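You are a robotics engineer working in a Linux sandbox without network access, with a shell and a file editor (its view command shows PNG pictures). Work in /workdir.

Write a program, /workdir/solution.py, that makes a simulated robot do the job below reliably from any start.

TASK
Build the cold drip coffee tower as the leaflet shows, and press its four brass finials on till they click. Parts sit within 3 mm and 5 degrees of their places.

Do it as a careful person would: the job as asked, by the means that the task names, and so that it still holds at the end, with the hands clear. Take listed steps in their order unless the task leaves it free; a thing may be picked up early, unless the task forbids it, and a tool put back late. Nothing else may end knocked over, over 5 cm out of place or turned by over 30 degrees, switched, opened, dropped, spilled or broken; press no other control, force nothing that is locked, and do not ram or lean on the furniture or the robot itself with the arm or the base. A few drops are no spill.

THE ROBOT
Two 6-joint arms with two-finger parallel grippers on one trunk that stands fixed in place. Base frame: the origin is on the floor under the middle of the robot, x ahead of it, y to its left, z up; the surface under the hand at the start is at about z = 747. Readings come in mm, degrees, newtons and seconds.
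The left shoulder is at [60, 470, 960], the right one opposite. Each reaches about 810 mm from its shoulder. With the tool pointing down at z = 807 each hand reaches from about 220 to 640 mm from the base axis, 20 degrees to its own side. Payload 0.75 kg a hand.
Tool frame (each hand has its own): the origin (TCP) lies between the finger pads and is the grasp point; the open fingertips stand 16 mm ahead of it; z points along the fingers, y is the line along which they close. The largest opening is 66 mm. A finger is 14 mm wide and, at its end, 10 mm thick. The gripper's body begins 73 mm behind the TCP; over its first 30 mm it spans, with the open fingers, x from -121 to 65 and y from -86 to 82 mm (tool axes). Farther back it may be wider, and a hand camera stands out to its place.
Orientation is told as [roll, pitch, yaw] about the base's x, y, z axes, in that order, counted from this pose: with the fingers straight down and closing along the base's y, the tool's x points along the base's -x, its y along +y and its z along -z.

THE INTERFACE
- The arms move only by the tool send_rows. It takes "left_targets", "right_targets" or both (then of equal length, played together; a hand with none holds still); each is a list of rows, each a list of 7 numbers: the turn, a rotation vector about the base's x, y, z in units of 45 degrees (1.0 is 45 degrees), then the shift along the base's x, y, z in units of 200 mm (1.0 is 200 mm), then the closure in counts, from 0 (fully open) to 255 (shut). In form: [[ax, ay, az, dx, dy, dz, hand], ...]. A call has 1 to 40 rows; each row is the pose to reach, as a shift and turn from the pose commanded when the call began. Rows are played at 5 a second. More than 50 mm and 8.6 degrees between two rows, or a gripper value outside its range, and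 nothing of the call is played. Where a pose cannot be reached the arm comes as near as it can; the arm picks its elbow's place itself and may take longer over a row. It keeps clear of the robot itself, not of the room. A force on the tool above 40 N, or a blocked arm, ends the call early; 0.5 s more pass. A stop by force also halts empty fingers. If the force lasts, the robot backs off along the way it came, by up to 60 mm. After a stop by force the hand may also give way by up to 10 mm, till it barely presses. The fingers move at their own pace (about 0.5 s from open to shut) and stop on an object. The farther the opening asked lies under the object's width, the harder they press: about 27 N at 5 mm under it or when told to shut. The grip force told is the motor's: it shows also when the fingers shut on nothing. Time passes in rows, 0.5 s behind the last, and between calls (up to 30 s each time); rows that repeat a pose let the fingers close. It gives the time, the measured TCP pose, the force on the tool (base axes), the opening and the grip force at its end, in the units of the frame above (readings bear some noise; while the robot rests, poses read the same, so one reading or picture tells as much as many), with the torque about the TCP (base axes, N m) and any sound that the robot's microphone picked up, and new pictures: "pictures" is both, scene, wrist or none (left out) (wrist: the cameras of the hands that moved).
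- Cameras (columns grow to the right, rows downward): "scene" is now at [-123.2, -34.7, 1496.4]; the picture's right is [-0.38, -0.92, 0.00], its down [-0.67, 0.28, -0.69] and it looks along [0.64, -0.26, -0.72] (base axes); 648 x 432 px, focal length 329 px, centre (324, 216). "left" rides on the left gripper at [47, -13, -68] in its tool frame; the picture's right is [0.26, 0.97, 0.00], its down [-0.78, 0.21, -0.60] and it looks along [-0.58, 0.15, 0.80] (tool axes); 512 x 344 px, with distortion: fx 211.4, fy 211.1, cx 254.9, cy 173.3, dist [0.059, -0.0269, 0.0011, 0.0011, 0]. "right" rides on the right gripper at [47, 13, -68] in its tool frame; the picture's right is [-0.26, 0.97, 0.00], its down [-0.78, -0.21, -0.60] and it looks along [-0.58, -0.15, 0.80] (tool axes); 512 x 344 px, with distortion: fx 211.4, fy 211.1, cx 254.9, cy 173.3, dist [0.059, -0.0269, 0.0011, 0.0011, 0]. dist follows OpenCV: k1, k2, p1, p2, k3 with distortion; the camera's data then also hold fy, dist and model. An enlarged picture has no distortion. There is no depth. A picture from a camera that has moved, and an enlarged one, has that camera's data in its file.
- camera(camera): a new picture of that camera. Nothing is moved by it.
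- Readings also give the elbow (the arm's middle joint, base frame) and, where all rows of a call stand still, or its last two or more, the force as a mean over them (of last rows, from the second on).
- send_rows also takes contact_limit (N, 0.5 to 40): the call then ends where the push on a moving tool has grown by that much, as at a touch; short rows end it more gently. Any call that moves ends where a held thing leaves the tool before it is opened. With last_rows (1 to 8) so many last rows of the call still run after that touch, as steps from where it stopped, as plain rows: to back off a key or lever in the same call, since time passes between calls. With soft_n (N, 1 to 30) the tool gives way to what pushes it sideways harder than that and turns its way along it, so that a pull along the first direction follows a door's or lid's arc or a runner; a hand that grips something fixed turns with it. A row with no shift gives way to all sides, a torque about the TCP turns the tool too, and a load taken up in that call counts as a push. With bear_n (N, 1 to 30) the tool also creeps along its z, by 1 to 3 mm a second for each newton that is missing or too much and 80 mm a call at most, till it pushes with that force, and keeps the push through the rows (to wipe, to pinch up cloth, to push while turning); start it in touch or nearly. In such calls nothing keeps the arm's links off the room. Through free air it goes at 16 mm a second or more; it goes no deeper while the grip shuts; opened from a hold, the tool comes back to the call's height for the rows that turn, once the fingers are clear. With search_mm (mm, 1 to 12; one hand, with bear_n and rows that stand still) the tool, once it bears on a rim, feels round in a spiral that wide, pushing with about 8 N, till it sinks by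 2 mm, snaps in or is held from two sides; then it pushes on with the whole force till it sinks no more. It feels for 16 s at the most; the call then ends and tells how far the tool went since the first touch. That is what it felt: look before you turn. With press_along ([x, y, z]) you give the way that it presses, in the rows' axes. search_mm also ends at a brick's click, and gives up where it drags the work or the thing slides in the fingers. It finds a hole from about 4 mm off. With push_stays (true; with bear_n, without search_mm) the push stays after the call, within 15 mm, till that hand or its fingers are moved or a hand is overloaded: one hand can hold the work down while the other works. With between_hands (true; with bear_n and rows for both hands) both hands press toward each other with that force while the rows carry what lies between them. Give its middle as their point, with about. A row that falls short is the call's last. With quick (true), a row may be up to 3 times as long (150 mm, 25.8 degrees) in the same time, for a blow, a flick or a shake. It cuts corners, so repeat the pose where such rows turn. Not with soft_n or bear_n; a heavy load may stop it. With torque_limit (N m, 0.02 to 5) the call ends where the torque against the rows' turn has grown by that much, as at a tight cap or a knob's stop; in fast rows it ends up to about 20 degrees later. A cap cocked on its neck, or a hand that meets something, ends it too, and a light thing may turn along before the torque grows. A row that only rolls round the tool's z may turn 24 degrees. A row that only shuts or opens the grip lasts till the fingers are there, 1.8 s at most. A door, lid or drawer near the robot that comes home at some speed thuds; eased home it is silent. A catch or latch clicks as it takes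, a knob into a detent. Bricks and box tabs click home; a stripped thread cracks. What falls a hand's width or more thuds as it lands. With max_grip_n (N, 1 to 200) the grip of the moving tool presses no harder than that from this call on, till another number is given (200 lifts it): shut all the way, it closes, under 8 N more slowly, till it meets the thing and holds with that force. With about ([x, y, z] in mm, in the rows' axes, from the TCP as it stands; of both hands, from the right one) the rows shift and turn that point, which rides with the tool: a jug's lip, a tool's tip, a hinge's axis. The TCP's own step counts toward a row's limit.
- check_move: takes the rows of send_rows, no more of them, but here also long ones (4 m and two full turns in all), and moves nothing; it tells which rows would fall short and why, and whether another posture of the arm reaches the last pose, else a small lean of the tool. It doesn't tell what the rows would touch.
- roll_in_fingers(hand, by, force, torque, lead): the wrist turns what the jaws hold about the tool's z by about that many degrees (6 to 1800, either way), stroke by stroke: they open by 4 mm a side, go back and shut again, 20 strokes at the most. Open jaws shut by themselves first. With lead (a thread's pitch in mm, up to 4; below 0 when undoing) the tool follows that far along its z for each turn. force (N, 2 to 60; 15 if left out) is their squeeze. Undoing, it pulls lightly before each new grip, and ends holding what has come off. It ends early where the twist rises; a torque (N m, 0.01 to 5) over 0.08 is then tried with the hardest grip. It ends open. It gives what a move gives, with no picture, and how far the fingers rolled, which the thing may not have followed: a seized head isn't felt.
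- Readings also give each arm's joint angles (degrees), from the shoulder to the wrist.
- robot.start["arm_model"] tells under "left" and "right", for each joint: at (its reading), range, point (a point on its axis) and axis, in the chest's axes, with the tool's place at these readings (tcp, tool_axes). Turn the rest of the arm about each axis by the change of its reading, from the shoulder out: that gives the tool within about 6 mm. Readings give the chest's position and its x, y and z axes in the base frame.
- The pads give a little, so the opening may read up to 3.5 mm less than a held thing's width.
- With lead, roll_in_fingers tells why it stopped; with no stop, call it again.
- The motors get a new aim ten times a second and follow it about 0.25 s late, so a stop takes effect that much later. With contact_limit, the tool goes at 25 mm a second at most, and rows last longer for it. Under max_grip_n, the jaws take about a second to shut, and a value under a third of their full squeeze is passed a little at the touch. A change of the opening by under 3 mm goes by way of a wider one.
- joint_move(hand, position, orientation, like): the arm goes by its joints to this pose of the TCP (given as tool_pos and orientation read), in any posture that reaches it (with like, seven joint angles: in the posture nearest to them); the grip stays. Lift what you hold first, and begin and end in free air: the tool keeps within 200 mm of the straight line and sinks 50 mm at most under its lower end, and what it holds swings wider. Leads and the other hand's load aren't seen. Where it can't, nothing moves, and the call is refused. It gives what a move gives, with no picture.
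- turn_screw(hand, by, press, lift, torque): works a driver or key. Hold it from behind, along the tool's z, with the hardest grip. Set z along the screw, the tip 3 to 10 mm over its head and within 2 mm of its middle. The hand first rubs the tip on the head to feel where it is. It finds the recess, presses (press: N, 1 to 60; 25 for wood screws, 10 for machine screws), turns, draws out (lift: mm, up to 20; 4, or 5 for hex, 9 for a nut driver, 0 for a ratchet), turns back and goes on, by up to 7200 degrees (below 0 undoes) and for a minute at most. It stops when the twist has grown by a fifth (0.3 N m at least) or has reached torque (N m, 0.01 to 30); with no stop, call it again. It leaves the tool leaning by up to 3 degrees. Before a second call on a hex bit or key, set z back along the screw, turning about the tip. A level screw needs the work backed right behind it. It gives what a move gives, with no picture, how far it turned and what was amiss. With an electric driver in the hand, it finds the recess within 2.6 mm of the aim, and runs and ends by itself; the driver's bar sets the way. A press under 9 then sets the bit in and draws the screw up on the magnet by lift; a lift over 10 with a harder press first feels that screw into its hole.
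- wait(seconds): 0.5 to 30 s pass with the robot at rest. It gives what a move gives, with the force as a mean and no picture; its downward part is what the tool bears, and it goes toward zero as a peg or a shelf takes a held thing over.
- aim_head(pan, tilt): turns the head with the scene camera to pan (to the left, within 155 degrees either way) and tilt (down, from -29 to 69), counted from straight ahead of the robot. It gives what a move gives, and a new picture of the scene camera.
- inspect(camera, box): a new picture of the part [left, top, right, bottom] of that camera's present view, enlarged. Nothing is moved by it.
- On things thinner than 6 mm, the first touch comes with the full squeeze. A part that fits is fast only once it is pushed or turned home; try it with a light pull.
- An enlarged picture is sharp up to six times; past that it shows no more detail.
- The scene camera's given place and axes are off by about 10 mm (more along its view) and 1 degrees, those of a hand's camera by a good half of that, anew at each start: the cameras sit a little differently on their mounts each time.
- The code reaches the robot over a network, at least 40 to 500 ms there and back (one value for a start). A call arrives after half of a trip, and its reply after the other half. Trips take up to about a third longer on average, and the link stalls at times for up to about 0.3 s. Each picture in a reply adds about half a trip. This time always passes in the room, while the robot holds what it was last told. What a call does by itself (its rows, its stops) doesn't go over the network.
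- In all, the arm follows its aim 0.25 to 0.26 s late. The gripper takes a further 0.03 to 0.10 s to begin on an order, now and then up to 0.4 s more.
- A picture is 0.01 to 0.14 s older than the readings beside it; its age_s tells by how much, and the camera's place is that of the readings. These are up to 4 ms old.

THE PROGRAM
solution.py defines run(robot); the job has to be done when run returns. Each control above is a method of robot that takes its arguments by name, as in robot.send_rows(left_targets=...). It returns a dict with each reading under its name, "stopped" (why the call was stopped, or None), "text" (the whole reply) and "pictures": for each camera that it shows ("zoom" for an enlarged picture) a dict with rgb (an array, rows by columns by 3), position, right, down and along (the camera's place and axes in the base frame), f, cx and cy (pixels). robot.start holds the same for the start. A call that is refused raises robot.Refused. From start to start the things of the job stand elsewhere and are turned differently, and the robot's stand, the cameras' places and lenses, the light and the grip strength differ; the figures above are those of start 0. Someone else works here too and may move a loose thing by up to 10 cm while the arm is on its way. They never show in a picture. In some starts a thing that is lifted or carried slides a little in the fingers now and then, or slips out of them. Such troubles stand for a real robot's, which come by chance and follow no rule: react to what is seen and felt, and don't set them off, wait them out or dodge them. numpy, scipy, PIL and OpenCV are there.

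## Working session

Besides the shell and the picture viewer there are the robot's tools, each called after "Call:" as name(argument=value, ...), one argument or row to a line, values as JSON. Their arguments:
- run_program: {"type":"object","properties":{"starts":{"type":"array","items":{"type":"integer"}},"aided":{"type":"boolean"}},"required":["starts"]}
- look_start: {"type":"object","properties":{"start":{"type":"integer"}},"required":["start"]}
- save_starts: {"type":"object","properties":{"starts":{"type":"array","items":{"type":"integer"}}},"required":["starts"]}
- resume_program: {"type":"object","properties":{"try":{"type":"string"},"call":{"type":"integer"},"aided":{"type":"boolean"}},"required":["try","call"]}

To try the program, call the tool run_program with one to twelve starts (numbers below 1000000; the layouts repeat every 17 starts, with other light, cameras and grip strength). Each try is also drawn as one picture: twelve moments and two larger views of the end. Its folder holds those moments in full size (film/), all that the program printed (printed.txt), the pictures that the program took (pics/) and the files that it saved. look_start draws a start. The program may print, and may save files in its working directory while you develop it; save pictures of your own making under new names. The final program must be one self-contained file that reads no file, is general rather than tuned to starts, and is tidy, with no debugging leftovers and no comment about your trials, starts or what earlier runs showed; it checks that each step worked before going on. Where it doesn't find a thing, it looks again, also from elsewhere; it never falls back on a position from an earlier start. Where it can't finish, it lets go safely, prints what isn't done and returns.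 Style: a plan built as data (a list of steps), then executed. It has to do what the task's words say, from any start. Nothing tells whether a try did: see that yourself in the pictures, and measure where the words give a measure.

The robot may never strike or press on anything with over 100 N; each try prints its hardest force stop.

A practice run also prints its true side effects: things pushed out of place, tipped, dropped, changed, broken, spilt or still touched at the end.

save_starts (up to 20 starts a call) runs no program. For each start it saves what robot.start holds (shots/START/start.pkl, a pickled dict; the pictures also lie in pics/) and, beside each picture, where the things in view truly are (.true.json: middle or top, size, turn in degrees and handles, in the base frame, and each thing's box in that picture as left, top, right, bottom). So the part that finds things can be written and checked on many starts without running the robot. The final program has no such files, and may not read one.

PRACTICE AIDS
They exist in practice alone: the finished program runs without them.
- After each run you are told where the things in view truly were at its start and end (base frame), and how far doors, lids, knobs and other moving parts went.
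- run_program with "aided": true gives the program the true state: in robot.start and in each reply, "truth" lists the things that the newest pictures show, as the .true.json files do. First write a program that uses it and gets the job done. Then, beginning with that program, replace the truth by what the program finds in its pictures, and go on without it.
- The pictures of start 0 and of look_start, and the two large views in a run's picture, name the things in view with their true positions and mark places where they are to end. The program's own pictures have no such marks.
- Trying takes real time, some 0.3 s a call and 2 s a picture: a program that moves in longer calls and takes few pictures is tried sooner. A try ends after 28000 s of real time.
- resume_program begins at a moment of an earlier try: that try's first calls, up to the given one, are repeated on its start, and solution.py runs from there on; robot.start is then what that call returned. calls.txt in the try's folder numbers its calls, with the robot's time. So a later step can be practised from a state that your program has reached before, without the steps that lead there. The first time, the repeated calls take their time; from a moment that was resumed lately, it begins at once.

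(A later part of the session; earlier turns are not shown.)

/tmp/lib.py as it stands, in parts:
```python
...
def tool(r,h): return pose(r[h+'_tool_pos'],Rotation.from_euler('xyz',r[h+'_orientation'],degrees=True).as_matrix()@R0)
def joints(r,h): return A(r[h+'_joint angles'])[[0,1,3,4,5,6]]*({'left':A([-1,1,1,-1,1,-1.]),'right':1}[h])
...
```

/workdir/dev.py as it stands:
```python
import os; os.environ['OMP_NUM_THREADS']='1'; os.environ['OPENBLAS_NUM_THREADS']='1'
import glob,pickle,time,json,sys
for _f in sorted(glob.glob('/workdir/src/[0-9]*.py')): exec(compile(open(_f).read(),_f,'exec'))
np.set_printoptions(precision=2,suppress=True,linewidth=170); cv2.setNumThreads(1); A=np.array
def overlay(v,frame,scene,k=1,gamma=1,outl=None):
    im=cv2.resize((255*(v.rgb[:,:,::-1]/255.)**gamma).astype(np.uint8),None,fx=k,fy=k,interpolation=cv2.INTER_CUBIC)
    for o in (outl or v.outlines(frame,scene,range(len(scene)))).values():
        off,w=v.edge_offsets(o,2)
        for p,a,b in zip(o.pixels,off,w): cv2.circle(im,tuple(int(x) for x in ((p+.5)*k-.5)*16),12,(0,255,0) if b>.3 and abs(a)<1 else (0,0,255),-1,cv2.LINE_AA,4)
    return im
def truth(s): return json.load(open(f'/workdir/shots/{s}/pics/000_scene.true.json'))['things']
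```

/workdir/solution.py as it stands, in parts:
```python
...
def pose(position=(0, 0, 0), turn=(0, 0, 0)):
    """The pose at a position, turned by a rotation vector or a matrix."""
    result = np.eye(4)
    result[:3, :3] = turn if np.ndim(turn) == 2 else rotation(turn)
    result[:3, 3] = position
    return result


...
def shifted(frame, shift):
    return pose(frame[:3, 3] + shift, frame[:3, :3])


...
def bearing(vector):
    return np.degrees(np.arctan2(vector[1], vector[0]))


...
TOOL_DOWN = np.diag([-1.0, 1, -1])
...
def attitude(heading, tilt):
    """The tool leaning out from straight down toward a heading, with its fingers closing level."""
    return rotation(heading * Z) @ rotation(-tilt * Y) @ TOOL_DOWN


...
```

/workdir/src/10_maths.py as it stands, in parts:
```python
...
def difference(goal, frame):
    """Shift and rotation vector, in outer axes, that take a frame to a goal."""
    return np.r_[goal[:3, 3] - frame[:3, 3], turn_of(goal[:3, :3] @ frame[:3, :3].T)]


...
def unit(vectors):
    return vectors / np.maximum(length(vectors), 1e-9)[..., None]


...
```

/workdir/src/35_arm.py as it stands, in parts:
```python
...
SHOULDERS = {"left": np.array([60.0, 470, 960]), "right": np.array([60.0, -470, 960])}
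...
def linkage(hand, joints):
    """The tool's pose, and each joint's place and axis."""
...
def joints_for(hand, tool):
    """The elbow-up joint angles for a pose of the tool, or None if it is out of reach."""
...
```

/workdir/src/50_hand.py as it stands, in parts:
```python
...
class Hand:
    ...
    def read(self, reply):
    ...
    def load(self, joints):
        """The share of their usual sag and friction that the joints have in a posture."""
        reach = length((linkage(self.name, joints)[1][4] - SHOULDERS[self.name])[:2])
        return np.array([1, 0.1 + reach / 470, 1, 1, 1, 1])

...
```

```bash
cd /workdir; cat > /tmp/g.py <<'E'
exec(open('/tmp/lib.py').read())
np.set_printoptions(precision=1,suppress=True,linewidth=200,floatmode='fixed',sign=' ')
T,out=pickle.load(open('runs/015_start22/log.pkl','rb')); P=T[:3,3]; rad=unit((P-SHOULDERS['right'])*(1,1,0)); B=A([rad,np.cross(Z,rad),Z]); q0=joints_for('right',T); print(q0)
for n,C,r in out:
    t=tool(r,'right'); q=joints(r,'right'); f=linkage('right',q)[0]
    print(n,'cmd',B@(C-P),'got',B@(t[:3,3]-P),B@difference(t,T)[3:],'q',q-q0,'fk',B@(f-t)[:3,3])
E
python3 /tmp/g.py | tr -s ' '
```

```text
[ 47.0 30.7 67.8 0.0 46.6 0.0]
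lat+ cmd [ 0.0 0.5 0.0] got [ -3.9 -1.4 -10.2] [ 0.3 1.7 -0.2] q [-0.2 0.4 0.5 0.2 0.7 -0.1] fk [-0.0 -0.0 0.4]
lat+ cmd [ 0.0 1.0 0.0] got [ -3.7 -1.2 -10.0] [ 0.3 1.6 -0.2] q [-0.2 0.5 0.5 0.2 0.7 -0.1] fk [-0.3 -0.1 -0.9]
lat+ cmd [ 0.0 1.5 0.0] got [-2.9 -0.4 -9.8] [ 0.3 1.5 -0.1] q [-0.1 0.5 0.4 0.2 0.5 -0.1] fk [-0.1 0.1 0.0]
lat+ cmd [ 0.0 2.0 0.0] got [-3.0 0.6 -9.6] [ 0.2 1.4 -0.0] q [ 0.0 0.5 0.4 0.2 0.5 -0.1] fk [ 0.0 0.2 -0.2]
lat+ cmd [ 0.0 2.5 0.0] got [-2.8 1.7 -9.6] [ 0.3 1.4 -0.0] q [ 0.1 0.5 0.4 0.2 0.5 0.1] fk [-0.2 0.1 -0.2]
lat+ cmd [ 0.0 3.0 0.0] got [-2.6 1.8 -9.5] [ 0.3 1.4 -0.0] q [ 0.1 0.5 0.3 0.2 0.5 0.1] fk [-0.0 0.1 0.4]
lat+ cmd [ 0.0 3.5 0.0] got [-2.5 2.1 -9.5] [ 0.3 1.4 -0.0] q [ 0.1 0.5 0.3 0.2 0.5 0.2] fk [-0.1 -0.3 0.4]
lat+ cmd [ 0.0 4.0 0.0] got [-2.4 3.5 -9.4] [ 0.3 1.4 -0.0] q [ 0.3 0.5 0.3 0.1 0.5 0.3] fk [-0.2 0.3 0.3]
lat+ cmd [ 0.0 4.5 0.0] got [-2.4 3.6 -9.6] [ 0.3 1.4 -0.0] q [ 0.3 0.6 0.3 0.1 0.5 0.3] fk [-0.2 0.1 -0.5]
lat+ cmd [ 0.0 5.0 0.0] got [-2.3 4.1 -9.6] [ 0.3 1.4 -0.0] q [ 0.3 0.6 0.3 -0.0 0.4 0.4] fk [-0.0 -0.6 -0.3]
lat+ cmd [ 0.0 5.5 0.0] got [-2.2 5.1 -9.8] [ 0.2 1.4 -0.0] q [ 0.5 0.6 0.3 -0.1 0.4 0.6] fk [-0.2 0.3 -0.1]
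lat+ cmd [ 0.0 6.0 0.0] got [-2.0 5.2 -9.9] [ 0.2 1.3 -0.0] q [ 0.5 0.6 0.3 -0.1 0.4 0.6] fk [-0.3 0.1 -0.0]
lat+ cmd [ 0.0 6.5 0.0] got [ -2.0 5.7 -10.2] [ 0.2 1.3 -0.0] q [ 0.5 0.6 0.3 -0.1 0.3 0.7] fk [-0.1 -0.3 0.5]
lat+ cmd [ 0.0 7.0 0.0] got [ -2.3 6.0 -10.2] [ 0.2 1.4 -0.0] q [ 0.5 0.6 0.4 -0.1 0.3 0.7] fk [-0.1 -0.7 -0.2]
lat+ cmd [ 0.0 7.5 0.0] got [ -2.4 6.1 -10.5] [ 0.2 1.4 -0.0] q [ 0.6 0.6 0.4 -0.1 0.3 0.7] fk [-0.0 0.3 0.1]
lat+ cmd [ 0.0 8.0 0.0] got [ -2.3 7.0 -10.7] [ 0.2 1.4 -0.0] q [ 0.7 0.6 0.4 -0.2 0.3 0.8] fk [-0.1 0.2 0.3]
lat- cmd [ 0.0 7.5 0.0] got [ -2.3 7.0 -10.9] [ 0.2 1.4 -0.0] q [ 0.7 0.6 0.4 -0.2 0.3 0.8] fk [-0.1 0.2 0.5]
lat- cmd [ 0.0 7.0 0.0] got [ -2.3 7.2 -11.0] [ 0.2 1.4 -0.0] q [ 0.7 0.7 0.4 -0.2 0.3 0.8] fk [-0.1 0.1 -0.5]
lat- cmd [ 0.0 6.5 0.0] got [ -2.4 7.1 -11.5] [ 0.2 1.4 -0.0] q [ 0.7 0.7 0.4 -0.2 0.3 0.8] fk [-0.1 0.2 -0.0]
lat- cmd [ 0.0 6.0 0.0] got [ -2.3 7.2 -11.5] [ 0.2 1.4 -0.0] q [ 0.7 0.7 0.4 -0.2 0.3 0.8] fk [-0.1 0.1 -0.0]
lat- cmd [ 0.0 5.5 0.0] got [ -2.4 7.1 -11.6] [ 0.2 1.4 0.1] q [ 0.7 0.7 0.4 -0.2 0.3 0.8] fk [-0.1 0.2 0.1]
lat- cmd [ 0.0 5.0 0.0] got [ -2.3 6.2 -11.7] [ 0.2 1.4 0.0] q [ 0.6 0.7 0.4 -0.2 0.3 0.7] fk [-0.2 -0.1 0.2]
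lat- cmd [ 0.0 4.5 0.0] got [ -2.1 6.1 -11.6] [ 0.2 1.4 0.0] q [ 0.6 0.7 0.4 -0.2 0.3 0.7] fk [-0.3 0.1 0.1]
lat- cmd [ 0.0 4.0 0.0] got [ -2.0 5.2 -11.5] [ 0.2 1.4 0.0] q [ 0.5 0.7 0.4 -0.1 0.3 0.6] fk [-0.4 0.1 -0.0]
lat- cmd [ 0.0 3.5 0.0] got [ -1.9 5.1 -11.4] [ 0.2 1.4 0.0] q [ 0.5 0.7 0.3 -0.1 0.3 0.6] fk [-0.2 0.3 0.6]
lat- cmd [ 0.0 3.0 0.0] got [ -2.0 3.9 -11.4] [ 0.2 1.4 0.0] q [ 0.4 0.8 0.3 -0.1 0.3 0.4] fk [-0.0 0.4 -0.5]
lat- cmd [ 0.0 2.5 0.0] got [ -1.9 3.8 -11.3] [ 0.2 1.4 0.1] q [ 0.4 0.8 0.3 -0.1 0.3 0.4] fk [-0.1 0.5 -0.6]
lat- cmd [ 0.0 2.0 0.0] got [ -1.8 3.2 -11.3] [ 0.2 1.4 0.1] q [ 0.3 0.8 0.3 -0.0 0.3 0.3] fk [-0.2 0.2 -0.6]
lat- cmd [ 0.0 1.5 0.0] got [ -1.8 3.0 -11.5] [ 0.2 1.4 -0.0] q [ 0.2 0.8 0.3 0.1 0.3 0.2] fk [-0.2 -0.3 -0.4]
lat- cmd [ 0.0 1.0 0.0] got [ -1.9 1.7 -11.5] [ 0.2 1.4 -0.0] q [ 0.1 0.8 0.2 0.2 0.3 0.1] fk [ 0.2 0.2 0.3]
lat- cmd [ 0.0 0.5 0.0] got [ -1.8 1.3 -11.7] [ 0.2 1.4 -0.0] q [ 0.1 0.8 0.3 0.2 0.3 -0.0] fk [-0.2 0.5 -0.2]
lat- cmd [ 0.0 0.0 0.0] got [ -1.9 1.0 -11.9] [ 0.2 1.4 -0.0] q [ 0.0 0.8 0.3 0.2 0.3 -0.0] fk [-0.1 -0.2 0.0]
down cmd [ 0.0 0.0 -2.0] got [ -1.6 1.0 -11.6] [ 0.2 1.4 -0.0] q [ 0.0 0.8 0.3 0.2 0.2 -0.0] fk [-0.1 -0.2 -0.1]
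down cmd [ 0.0 0.0 -4.0] got [ -0.8 0.6 -11.8] [ 0.2 1.1 0.0] q [ 0.0 0.8 0.3 0.2 -0.1 -0.1] fk [-0.0 0.2 0.7]
down cmd [ 0.0 0.0 -6.0] got [ -0.3 0.5 -11.8] [ 0.1 0.9 0.1] q [ 0.0 0.9 0.4 0.1 -0.3 -0.1] fk [-0.3 0.0 -0.7]
down cmd [ 0.0 0.0 -8.0] got [ 0.1 0.2 -12.5] [ 0.1 0.9 -0.0] q [ 0.0 0.9 0.4 0.1 -0.6 -0.1] fk [ 0.2 0.3 0.6]
down cmd [ 0.0 0.0 -10.0] got [ -1.0 0.4 -16.1] [ 0.1 1.0 -0.0] q [ 0.0 0.9 1.0 0.1 -1.0 -0.1] fk [ 0.2 0.1 0.7]
down cmd [ 0.0 0.0 -12.0] got [ -1.1 0.1 -18.2] [ 0.1 1.1 -0.0] q [ 0.0 1.0 1.4 0.1 -1.4 -0.1] fk [-0.2 0.4 -0.3]
down cmd [ 0.0 0.0 -14.0] got [ -1.0 0.0 -19.0] [-0.0 0.9 0.0] q [ 0.0 1.0 1.6 0.1 -1.7 -0.1] fk [-0.2 0.5 -0.4]
down cmd [ 0.0 0.0 -16.0] got [ -0.8 0.3 -20.9] [-0.0 0.8 0.0] q [ 0.0 1.1 1.8 0.1 -2.1 -0.1] fk [ 0.0 0.2 -0.2]
down cmd [ 0.0 0.0 -18.0] got [ -0.6 0.0 -23.0] [-0.0 0.9 0.0] q [ 0.0 1.2 1.9 0.1 -2.4 -0.1] fk [ 0.2 0.5 0.7]
down cmd [ 0.0 0.0 -20.0] got [ -0.4 0.1 -25.1] [-0.0 0.9 0.0] q [ 0.0 1.3 2.2 0.1 -2.6 -0.1] fk [-0.6 0.4 0.0]
down cmd [ 0.0 0.0 -22.0] got [ -1.0 0.0 -27.2] [-0.0 1.0 0.0] q [ 0.0 1.3 2.5 0.1 -2.9 -0.1] fk [-0.3 0.5 0.6]
down cmd [ 0.0 0.0 -24.0] got [ -0.9 0.1 -28.0] [-0.0 0.9 0.0] q [ 0.0 1.4 2.7 0.1 -3.2 -0.1] fk [-0.3 0.4 -0.5]
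down cmd [ 0.0 0.0 -26.0] got [ -0.8 0.0 -30.0] [-0.0 0.8 0.0] q [ 0.0 1.5 2.8 0.1 -3.6 -0.1] fk [ 0.3 0.5 0.5]
down cmd [ 0.0 0.0 -28.0] got [ -1.2 -0.0 -32.3] [ 0.0 0.9 -0.1] q [ 0.0 1.5 3.2 -0.0 -3.9 -0.0] fk [-0.1 0.3 0.6]
down cmd [ 0.0 0.0 -30.0] got [ -1.1 0.2 -34.2] [ 0.0 0.9 -0.1] q [ 0.0 1.6 3.4 -0.0 -4.3 -0.0] fk [ 0.2 0.1 0.8]
down cmd [ 0.0 0.0 -32.0] got [ -1.6 0.1 -36.9] [ 0.0 0.9 -0.1] q [ 0.0 1.7 3.8 -0.0 -4.7 -0.0] fk [ 0.1 0.2 0.3]
down cmd [ 0.0 0.0 -34.0] got [ -1.4 0.2 -38.3] [ 0.0 0.8 -0.1] q [ 0.0 1.8 4.0 -0.0 -5.1 -0.0] fk [ 0.2 0.1 0.1]
down cmd [ 0.0 0.0 -36.0] got [ -0.9 -0.0 -40.1] [ 0.0 0.8 -0.1] q [ 0.0 1.9 4.1 -0.0 -5.3 -0.0] fk [-0.1 0.3 0.5]
down cmd [ 0.0 0.0 -38.0] got [ -1.1 0.2 -42.6] [ 0.0 0.8 -0.1] q [ 0.0 2.1 4.4 -0.0 -5.7 -0.0] fk [-0.1 0.1 -0.5]
down cmd [ 0.0 0.0 -40.0] got [ -1.1 0.0 -44.0] [ 0.0 0.9 -0.1] q [ 0.0 2.2 4.4 -0.0 -5.8 -0.0] fk [ 0.1 0.2 0.0]
rad+ cmd [ 0.5 -0.0 -40.0] got [ -1.0 0.2 -45.3] [ 0.0 0.9 -0.1] q [ 0.0 2.3 4.5 -0.0 -5.9 -0.0] fk [-0.2 0.1 -0.3]
rad+ cmd [ 1.0 -0.0 -40.0] got [ -1.1 0.2 -47.8] [ 0.0 1.2 -0.1] q [ 0.0 2.5 4.5 -0.0 -5.9 -0.0] fk [-0.1 0.1 0.1]
rad+ cmd [ 1.5 -0.0 -40.0] got [ -0.8 0.2 -49.2] [ 0.0 1.3 -0.1] q [ 0.0 2.7 4.4 -0.0 -5.9 -0.0] fk [-0.2 0.0 0.1]
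rad+ cmd [ 2.0 -0.0 -40.0] got [ -0.6 0.2 -49.1] [ 0.0 1.3 -0.1] q [ 0.0 2.7 4.4 -0.0 -5.9 -0.0] fk [-0.4 0.1 -0.0]
rad+ cmd [ 2.5 -0.0 -40.0] got [ -0.4 0.2 -49.1] [ 0.0 1.3 -0.1] q [ 0.0 2.7 4.3 -0.0 -5.9 -0.0] fk [-0.1 0.1 0.7]
rad+ cmd [ 3.0 -0.0 -40.0] got [ -0.3 0.2 -49.1] [ 0.0 1.2 -0.1] q [ 0.0 2.8 4.3 -0.0 -5.9 -0.0] fk [-0.3 0.1 -0.4]
rad+ cmd [ 3.5 -0.0 -40.0] got [ 0.1 -0.0 -49.1] [ 0.0 1.2 -0.1] q [ 0.0 2.9 4.0 -0.0 -5.8 -0.0] fk [ 0.2 0.3 0.4]
rad+ cmd [ 4.0 -0.0 -40.0] got [ 0.8 -0.0 -49.2] [ 0.0 1.2 -0.1] q [ 0.0 3.1 3.8 -0.0 -5.6 -0.0] fk [-0.3 0.3 -0.6]
rad+ cmd [ 4.5 -0.0 -40.0] got [ 1.1 0.1 -48.9] [ 0.0 1.2 -0.1] q [ 0.0 3.1 3.7 -0.0 -5.6 -0.0] fk [-0.1 0.2 -0.2]
rad+ cmd [ 5.0 -0.0 -40.0] got [ 1.8 0.2 -49.0] [ 0.0 1.3 -0.1] q [ 0.0 3.2 3.4 -0.0 -5.5 -0.0] fk [ 0.2 0.1 0.7]
rad+ cmd [ 5.5 -0.0 -40.0] got [ 2.1 0.3 -48.8] [ 0.0 1.2 -0.1] q [ 0.0 3.3 3.4 -0.0 -5.5 -0.0] fk [-0.2 -0.0 -0.6]
rad+ cmd [ 6.0 -0.0 -40.0] got [ 2.6 0.1 -50.2] [ 0.0 1.3 -0.1] q [ 0.0 3.5 3.2 -0.0 -5.4 -0.0] fk [-0.3 0.1 -0.1]
rad+ cmd [ 6.5 -0.0 -40.0] got [ 3.3 0.2 -50.2] [ 0.0 1.2 -0.1] q [ 0.0 3.6 3.0 -0.0 -5.4 -0.0] fk [-0.1 0.1 0.2]
rad+ cmd [ 7.0 -0.0 -40.0] got [ 3.9 0.1 -50.0] [ 0.0 1.2 -0.1] q [ 0.0 3.7 2.8 -0.0 -5.3 -0.0] fk [-0.2 0.2 0.1]
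rad+ cmd [ 7.5 -0.0 -40.0] got [ 4.1 0.1 -49.8] [ 0.0 1.2 -0.1] q [ 0.0 3.7 2.7 -0.0 -5.3 0.1] fk [-0.0 0.1 0.6]
rad+ cmd [ 8.0 -0.0 -40.0] got [ 5.0 0.3 -49.7] [ 0.0 1.2 -0.1] q [ 0.0 3.9 2.4 -0.1 -5.1 0.1] fk [-0.4 -0.3 0.1]
rad- cmd [ 7.5 -0.0 -40.0] got [ 5.1 0.4 -49.6] [ 0.0 1.2 -0.1] q [ 0.0 3.9 2.4 -0.1 -5.1 0.1] fk [-0.4 -0.3 -0.0]
rad- cmd [ 7.0 -0.0 -40.0] got [ 5.1 0.4 -49.8] [ 0.0 1.2 -0.1] q [ 0.0 3.9 2.4 -0.0 -5.1 0.1] fk [-0.4 -0.1 0.2]
rad- cmd [ 6.5 -0.0 -40.0] got [ 5.0 0.4 -50.1] [ 0.0 1.3 -0.1] q [ 0.0 3.9 2.4 -0.1 -5.1 0.1] fk [-0.3 -0.4 0.5]
rad- cmd [ 6.0 -0.0 -40.0] got [ 4.5 0.6 -50.3] [ 0.0 1.3 -0.1] q [ 0.0 3.9 2.4 -0.1 -5.2 0.1] fk [ 0.4 -0.5 0.8]
rad- cmd [ 5.5 -0.0 -40.0] got [ 3.8 0.4 -52.3] [-0.0 1.5 0.0] q [ 0.0 3.9 2.7 -0.0 -5.3 0.1] fk [ 0.2 -0.1 0.9]
rad- cmd [ 5.0 -0.0 -40.0] got [ 3.6 0.4 -52.6] [-0.0 1.5 0.0] q [ 0.0 4.0 2.8 -0.1 -5.3 0.1] fk [-0.1 -0.4 -0.5]
rad- cmd [ 4.5 -0.0 -40.0] got [ 3.5 0.7 -52.5] [-0.0 1.6 0.0] q [ 0.0 4.0 2.8 -0.1 -5.3 0.1] fk [ 0.0 -0.6 -0.6]
rad- cmd [ 4.0 -0.0 -40.0] got [ 3.3 0.7 -52.8] [-0.0 1.6 0.0] q [ 0.0 4.0 2.9 -0.1 -5.3 0.1] fk [-0.3 -0.6 -1.0]
rad- cmd [ 3.5 -0.0 -40.0] got [ 3.1 0.4 -53.6] [-0.0 1.6 0.0] q [ 0.0 3.9 2.9 -0.1 -5.3 0.1] fk [ 0.1 -0.3 0.8]
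rad- cmd [ 3.0 -0.0 -40.0] got [ 1.7 0.5 -55.9] [-0.0 1.9 0.0] q [ 0.0 3.9 3.3 -0.1 -5.4 0.1] fk [-0.0 -0.5 0.6]
rad- cmd [ 2.5 -0.0 -40.0] got [ 1.1 0.4 -57.2] [-0.0 2.0 0.0] q [ 0.0 3.9 3.5 -0.1 -5.6 -0.0] fk [ 0.3 -0.3 0.8]
rad- cmd [ 2.0 -0.0 -40.0] got [ 0.4 0.3 -58.3] [-0.0 2.1 0.0] q [ 0.0 3.9 3.8 -0.0 -5.7 -0.0] fk [-0.1 0.0 0.1]
rad- cmd [ 1.5 -0.0 -40.0] got [ -0.5 0.5 -59.3] [-0.0 2.2 0.0] q [ 0.0 3.9 4.0 -0.0 -5.7 -0.0] fk [-0.0 -0.2 -0.3]
rad- cmd [ 1.0 -0.0 -40.0] got [ -1.2 0.4 -61.1] [-0.0 2.4 0.0] q [ 0.0 3.9 4.3 -0.0 -5.8 -0.0] fk [-0.3 -0.1 -0.4]
rad- cmd [ 0.5 -0.0 -40.0] got [ -1.3 0.4 -61.2] [-0.0 2.4 0.0] q [ 0.0 3.9 4.3 -0.0 -5.9 -0.0] fk [ 0.1 -0.1 -0.1]
rad- cmd [ 0.0 0.0 -40.0] got [ -1.5 0.4 -61.3] [-0.0 2.4 0.0] q [ 0.0 3.8 4.4 -0.1 -5.9 -0.0] fk [-0.1 -0.4 0.4]
tiny cmd [ -0.0 0.0 -40.0] got [ -1.7 0.3 -61.5] [-0.0 2.4 0.0] q [ 0.0 3.8 4.5 -0.1 -5.9 -0.0] fk [-0.4 -0.3 -0.1]
tiny cmd [ -0.0 0.0 -40.0] got [ -2.0 0.4 -61.8] [-0.0 2.5 0.0] q [ 0.0 3.8 4.5 -0.1 -5.9 -0.0] fk [-0.0 -0.4 0.2]
tiny cmd [ -0.0 0.0 -40.0] got [ -2.2 0.4 -61.8] [-0.0 2.5 0.0] q [ 0.0 3.8 4.6 -0.1 -5.9 -0.0] fk [-0.3 -0.4 -0.5]
tiny cmd [ -0.0 0.0 -40.0] got [ -2.3 0.4 -61.8] [-0.0 2.5 0.0] q [ 0.0 3.7 4.6 -0.0 -5.9 -0.0] fk [-0.2 -0.1 0.6]
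tiny cmd [ -0.0 0.1 -40.0] got [ -2.4 0.4 -61.8] [-0.0 2.5 0.0] q [ 0.0 3.7 4.6 -0.0 -6.0 -0.0] fk [ 0.3 -0.1 0.7]
tiny cmd [ -0.0 0.1 -40.0] got [ -2.5 0.3 -61.8] [ 0.0 2.5 -0.1] q [ 0.0 3.7 4.7 -0.0 -6.0 -0.0] fk [-0.1 -0.0 0.1]
tiny cmd [ -0.0 0.1 -40.0] got [ -2.5 0.2 -61.8] [ 0.0 2.5 -0.1] q [ 0.0 3.7 4.7 -0.0 -6.0 -0.0] fk [-0.0 0.0 0.1]
tiny cmd [ -0.0 0.1 -40.0] got [ -2.7 0.2 -61.4] [ 0.0 2.5 -0.1] q [ 0.0 3.7 4.7 -0.0 -6.0 -0.0] fk [ 0.1 0.0 -0.3]
```

```bash
cd /workdir; cat > exp/e9.py <<'E'
import pickle
def run(robot):
    h='right'; P=np.array([480,-20,940.]); T=pose(P,attitude(bearing(P-SHOULDERS[h]),35))
    r=robot.joint_move(hand='left',position=[230.,500,1030],orientation=[0.,0,0])
    r=robot.joint_move(hand=h,position=(P+40*Z).tolist(),orientation=Rotation.from_matrix(T[:3,:3]@TOOL_DOWN).as_euler('xyz',True).tolist())
    out=[]; C=shifted(T,40*Z); q0=joints_for(h,C)
    def go(qs):
        nonlocal C
        Ts=[linkage(h,q)[0] for q in qs]; r=robot.send_rows(right_targets=[[*(d[3:]/45).tolist(),*(d[:3]/200).tolist(),0] for d in (difference(t,C) for t in Ts)]); C=Ts[-1]; return r
    S=np.array([0,1.,0,0,0,0])
    for name,prof in (('1row',[1,1]),('6rows',[1/6,2/6,.5,4/6,5/6,1,1]),('hold6',[1]*6),('ease',[.3,.6,.8,.92,.98,1,1])):
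        for i in range(12):
            a,b=(0,-2.4) if i%2==0 else (-2.4,0)
            out.append((name,go([q0+S*(a+(b-a)*f) for f in prof])))
    pickle.dump((shifted(T,40*Z),out),open('log.pkl','wb'))
E
cat src/[1-3]*.py exp/e9.py > solution.py; cat > /tmp/g.py <<'E'
exec(open('/tmp/lib.py').read())
np.set_printoptions(precision=1,suppress=True,linewidth=200,floatmode='fixed',sign=' ')
T,out=pickle.load(open(sorted(glob.glob('runs/*/log.pkl'))[-1],'rb')); P=T[:3,3]; rad=unit((P-SHOULDERS['right'])*(1,1,0)); B=A([rad,np.cross(Z,rad),Z]); q0=joints_for('right',T)
for name in dict.fromkeys(n for n,r in out):
    G=A([np.r_[B@(tool(r,'right')[:3,3]-P),joints(r,'right')-q0] for n,r in out if n==name])
    print(name); [print('  ',l,G[:,k]) for l,k in (('rad',0),('lat',1),('z',2),('elb',5))]
E
```

```text
(no output)
```

Call:
run_program(
  starts=[22],
)

```text
start 22: the program ran to its end; ended at 94 s after 50 calls; force stops 0; side effects: none; picture: runs/016_start22/film.png
truly, at the start (base frame, mm): tower base middle [424.0, 62.0, 765.0], turned 36.0 degrees; long pillar middle [635.0, -50.0, 823.0], turned -85.0 degrees; short pillar middle [583.0, -55.0, 799.0], turned -85.0 degrees; long pillar middle [639.0, -100.0, 823.0], turned -85.0 degrees; short pillar middle [588.0, -105.0, 799.0], turned -85.0 degrees; long pillar middle [644.0, -150.0, 823.0], turned -85.0 degrees; short pillar middle [592.0, -154.0, 799.0], turned -85.0 degrees; long pillar middle [649.0, -200.0, 823.0], turned -85.0 degrees; short pillar middle [597.0, -204.0, 799.0], turned -85.0 degrees; square wooden plate middle [408.0, 306.0, 766.0], turned -89.0 degrees; square wooden plate middle [568.0, 310.0, 766.0], turned -89.0 degrees; small glass carafe middle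 [311.0, -323.0, 779.0], turned 59.0 degrees; coffee chamber middle [555.0, -319.0, 784.0], turned -176.0 degrees; white filter middle [347.0, -242.0, 770.0], turned -97.0 degrees; blue water jar middle [444.0, -206.0, 819.0], turned -95.0 degrees; wooden jar lid middle [316.0, -139.0, 760.0], turned -97.0 degrees
truly, at the end (base frame, mm): tower base middle [424.0, 62.0, 765.0], turned 36.0 degrees; long pillar middle [635.0, -50.0, 823.0], turned -85.0 degrees; short pillar middle [583.0, -55.0, 799.0], turned -85.0 degrees; long pillar middle [639.0, -100.0, 823.0], turned -85.0 degrees; short pillar middle [588.0, -105.0, 799.0], turned -85.0 degrees; long pillar middle [644.0, -150.0, 823.0], turned -85.0 degrees; short pillar middle [592.0, -154.0, 799.0], turned -85.0 degrees; long pillar middle [649.0, -200.0, 823.0], turned -85.0 degrees; short pillar middle [597.0, -204.0, 799.0], turned -85.0 degrees; square wooden plate middle [408.0, 306.0, 766.0], turned -89.0 degrees; square wooden plate middle [568.0, 310.0, 766.0], turned -89.0 degrees; small glass carafe middle [311.0, -323.0, 779.0], turned 59.0 degrees; coffee chamber middle [555.0, -319.0, 784.0], turned -176.0 degrees; white filter middle [347.0, -242.0, 770.0], turned -97.0 degrees; blue water jar middle [444.0, -206.0, 819.0], turned -95.0 degrees; wooden jar lid middle [316.0, -139.0, 760.0], turned -97.0 degrees
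```

```bash
cd /workdir; python3 /tmp/g.py | tr -s ' '
```

```text
1row
 rad [-2.7 -2.4 -2.4 -2.0 -1.7 -1.6 -1.8 -1.5 -1.7 -1.4 -1.8 -0.4]
 lat [-1.0 -0.7 -0.2 -0.4 0.6 0.1 0.1 -0.0 0.2 1.4 1.3 0.9]
 z [-5.8 -5.5 -5.1 -8.9 -7.1 -6.6 -6.9 -7.6 -7.7 -8.5 -6.6 -5.8]
 elb [ 0.6 0.5 0.4 0.2 0.1 0.0 0.0 0.3 0.4 0.3 0.3 0.3]
6rows
 rad [-1.8 -1.7 -1.8 -1.3 -2.2 -1.3 -1.7 -1.5 -2.1 -1.4 -2.1 -1.2]
 lat [ 0.9 0.9 0.4 0.7 0.1 0.0 -0.1 0.1 -0.2 -0.2 -0.1 0.3]
 z [-5.9 -5.6 -5.9 -5.4 -5.7 -4.6 -5.3 -6.3 -6.4 -7.6 -7.4 -6.8]
 elb [ 0.3 0.3 0.3 0.4 0.3 0.3 0.3 0.3 0.2 0.3 0.2 0.2]
hold6
 rad [-1.1 -1.4 -1.6 -1.7 -1.9 -1.6 -1.8 -1.7 -1.9 -1.8 -1.4 -1.1]
 lat [ 0.0 -0.1 -0.1 -0.2 -0.4 -0.5 -0.2 -0.4 -0.0 0.1 -0.1 -0.3]
 z [-5.6 -6.4 -6.3 -6.4 -5.5 -6.7 -4.4 -5.8 -5.1 -7.1 -6.3 -8.9]
 elb [ 0.3 0.4 0.5 0.5 0.5 0.5 0.6 0.7 0.5 0.5 0.3 0.0]
ease
 rad [-1.3 -0.5 -1.6 -1.0 -1.7 -1.8 -1.9 -1.6 -1.9 -1.1 -1.4 -1.1]
 lat [-0.9 -0.2 0.1 0.0 -0.1 -0.2 -0.3 0.1 -0.4 -0.3 -0.3 -0.2]
 z [-7.7 -7.6 -5.4 -5.1 -5.4 -6.7 -6.4 -6.2 -6.3 -5.8 -5.3 -6.2]
 elb [-0.1 0.2 0.2 0.3 0.3 0.2 0.2 0.2 0.3 0.2 0.3 0.3]
```

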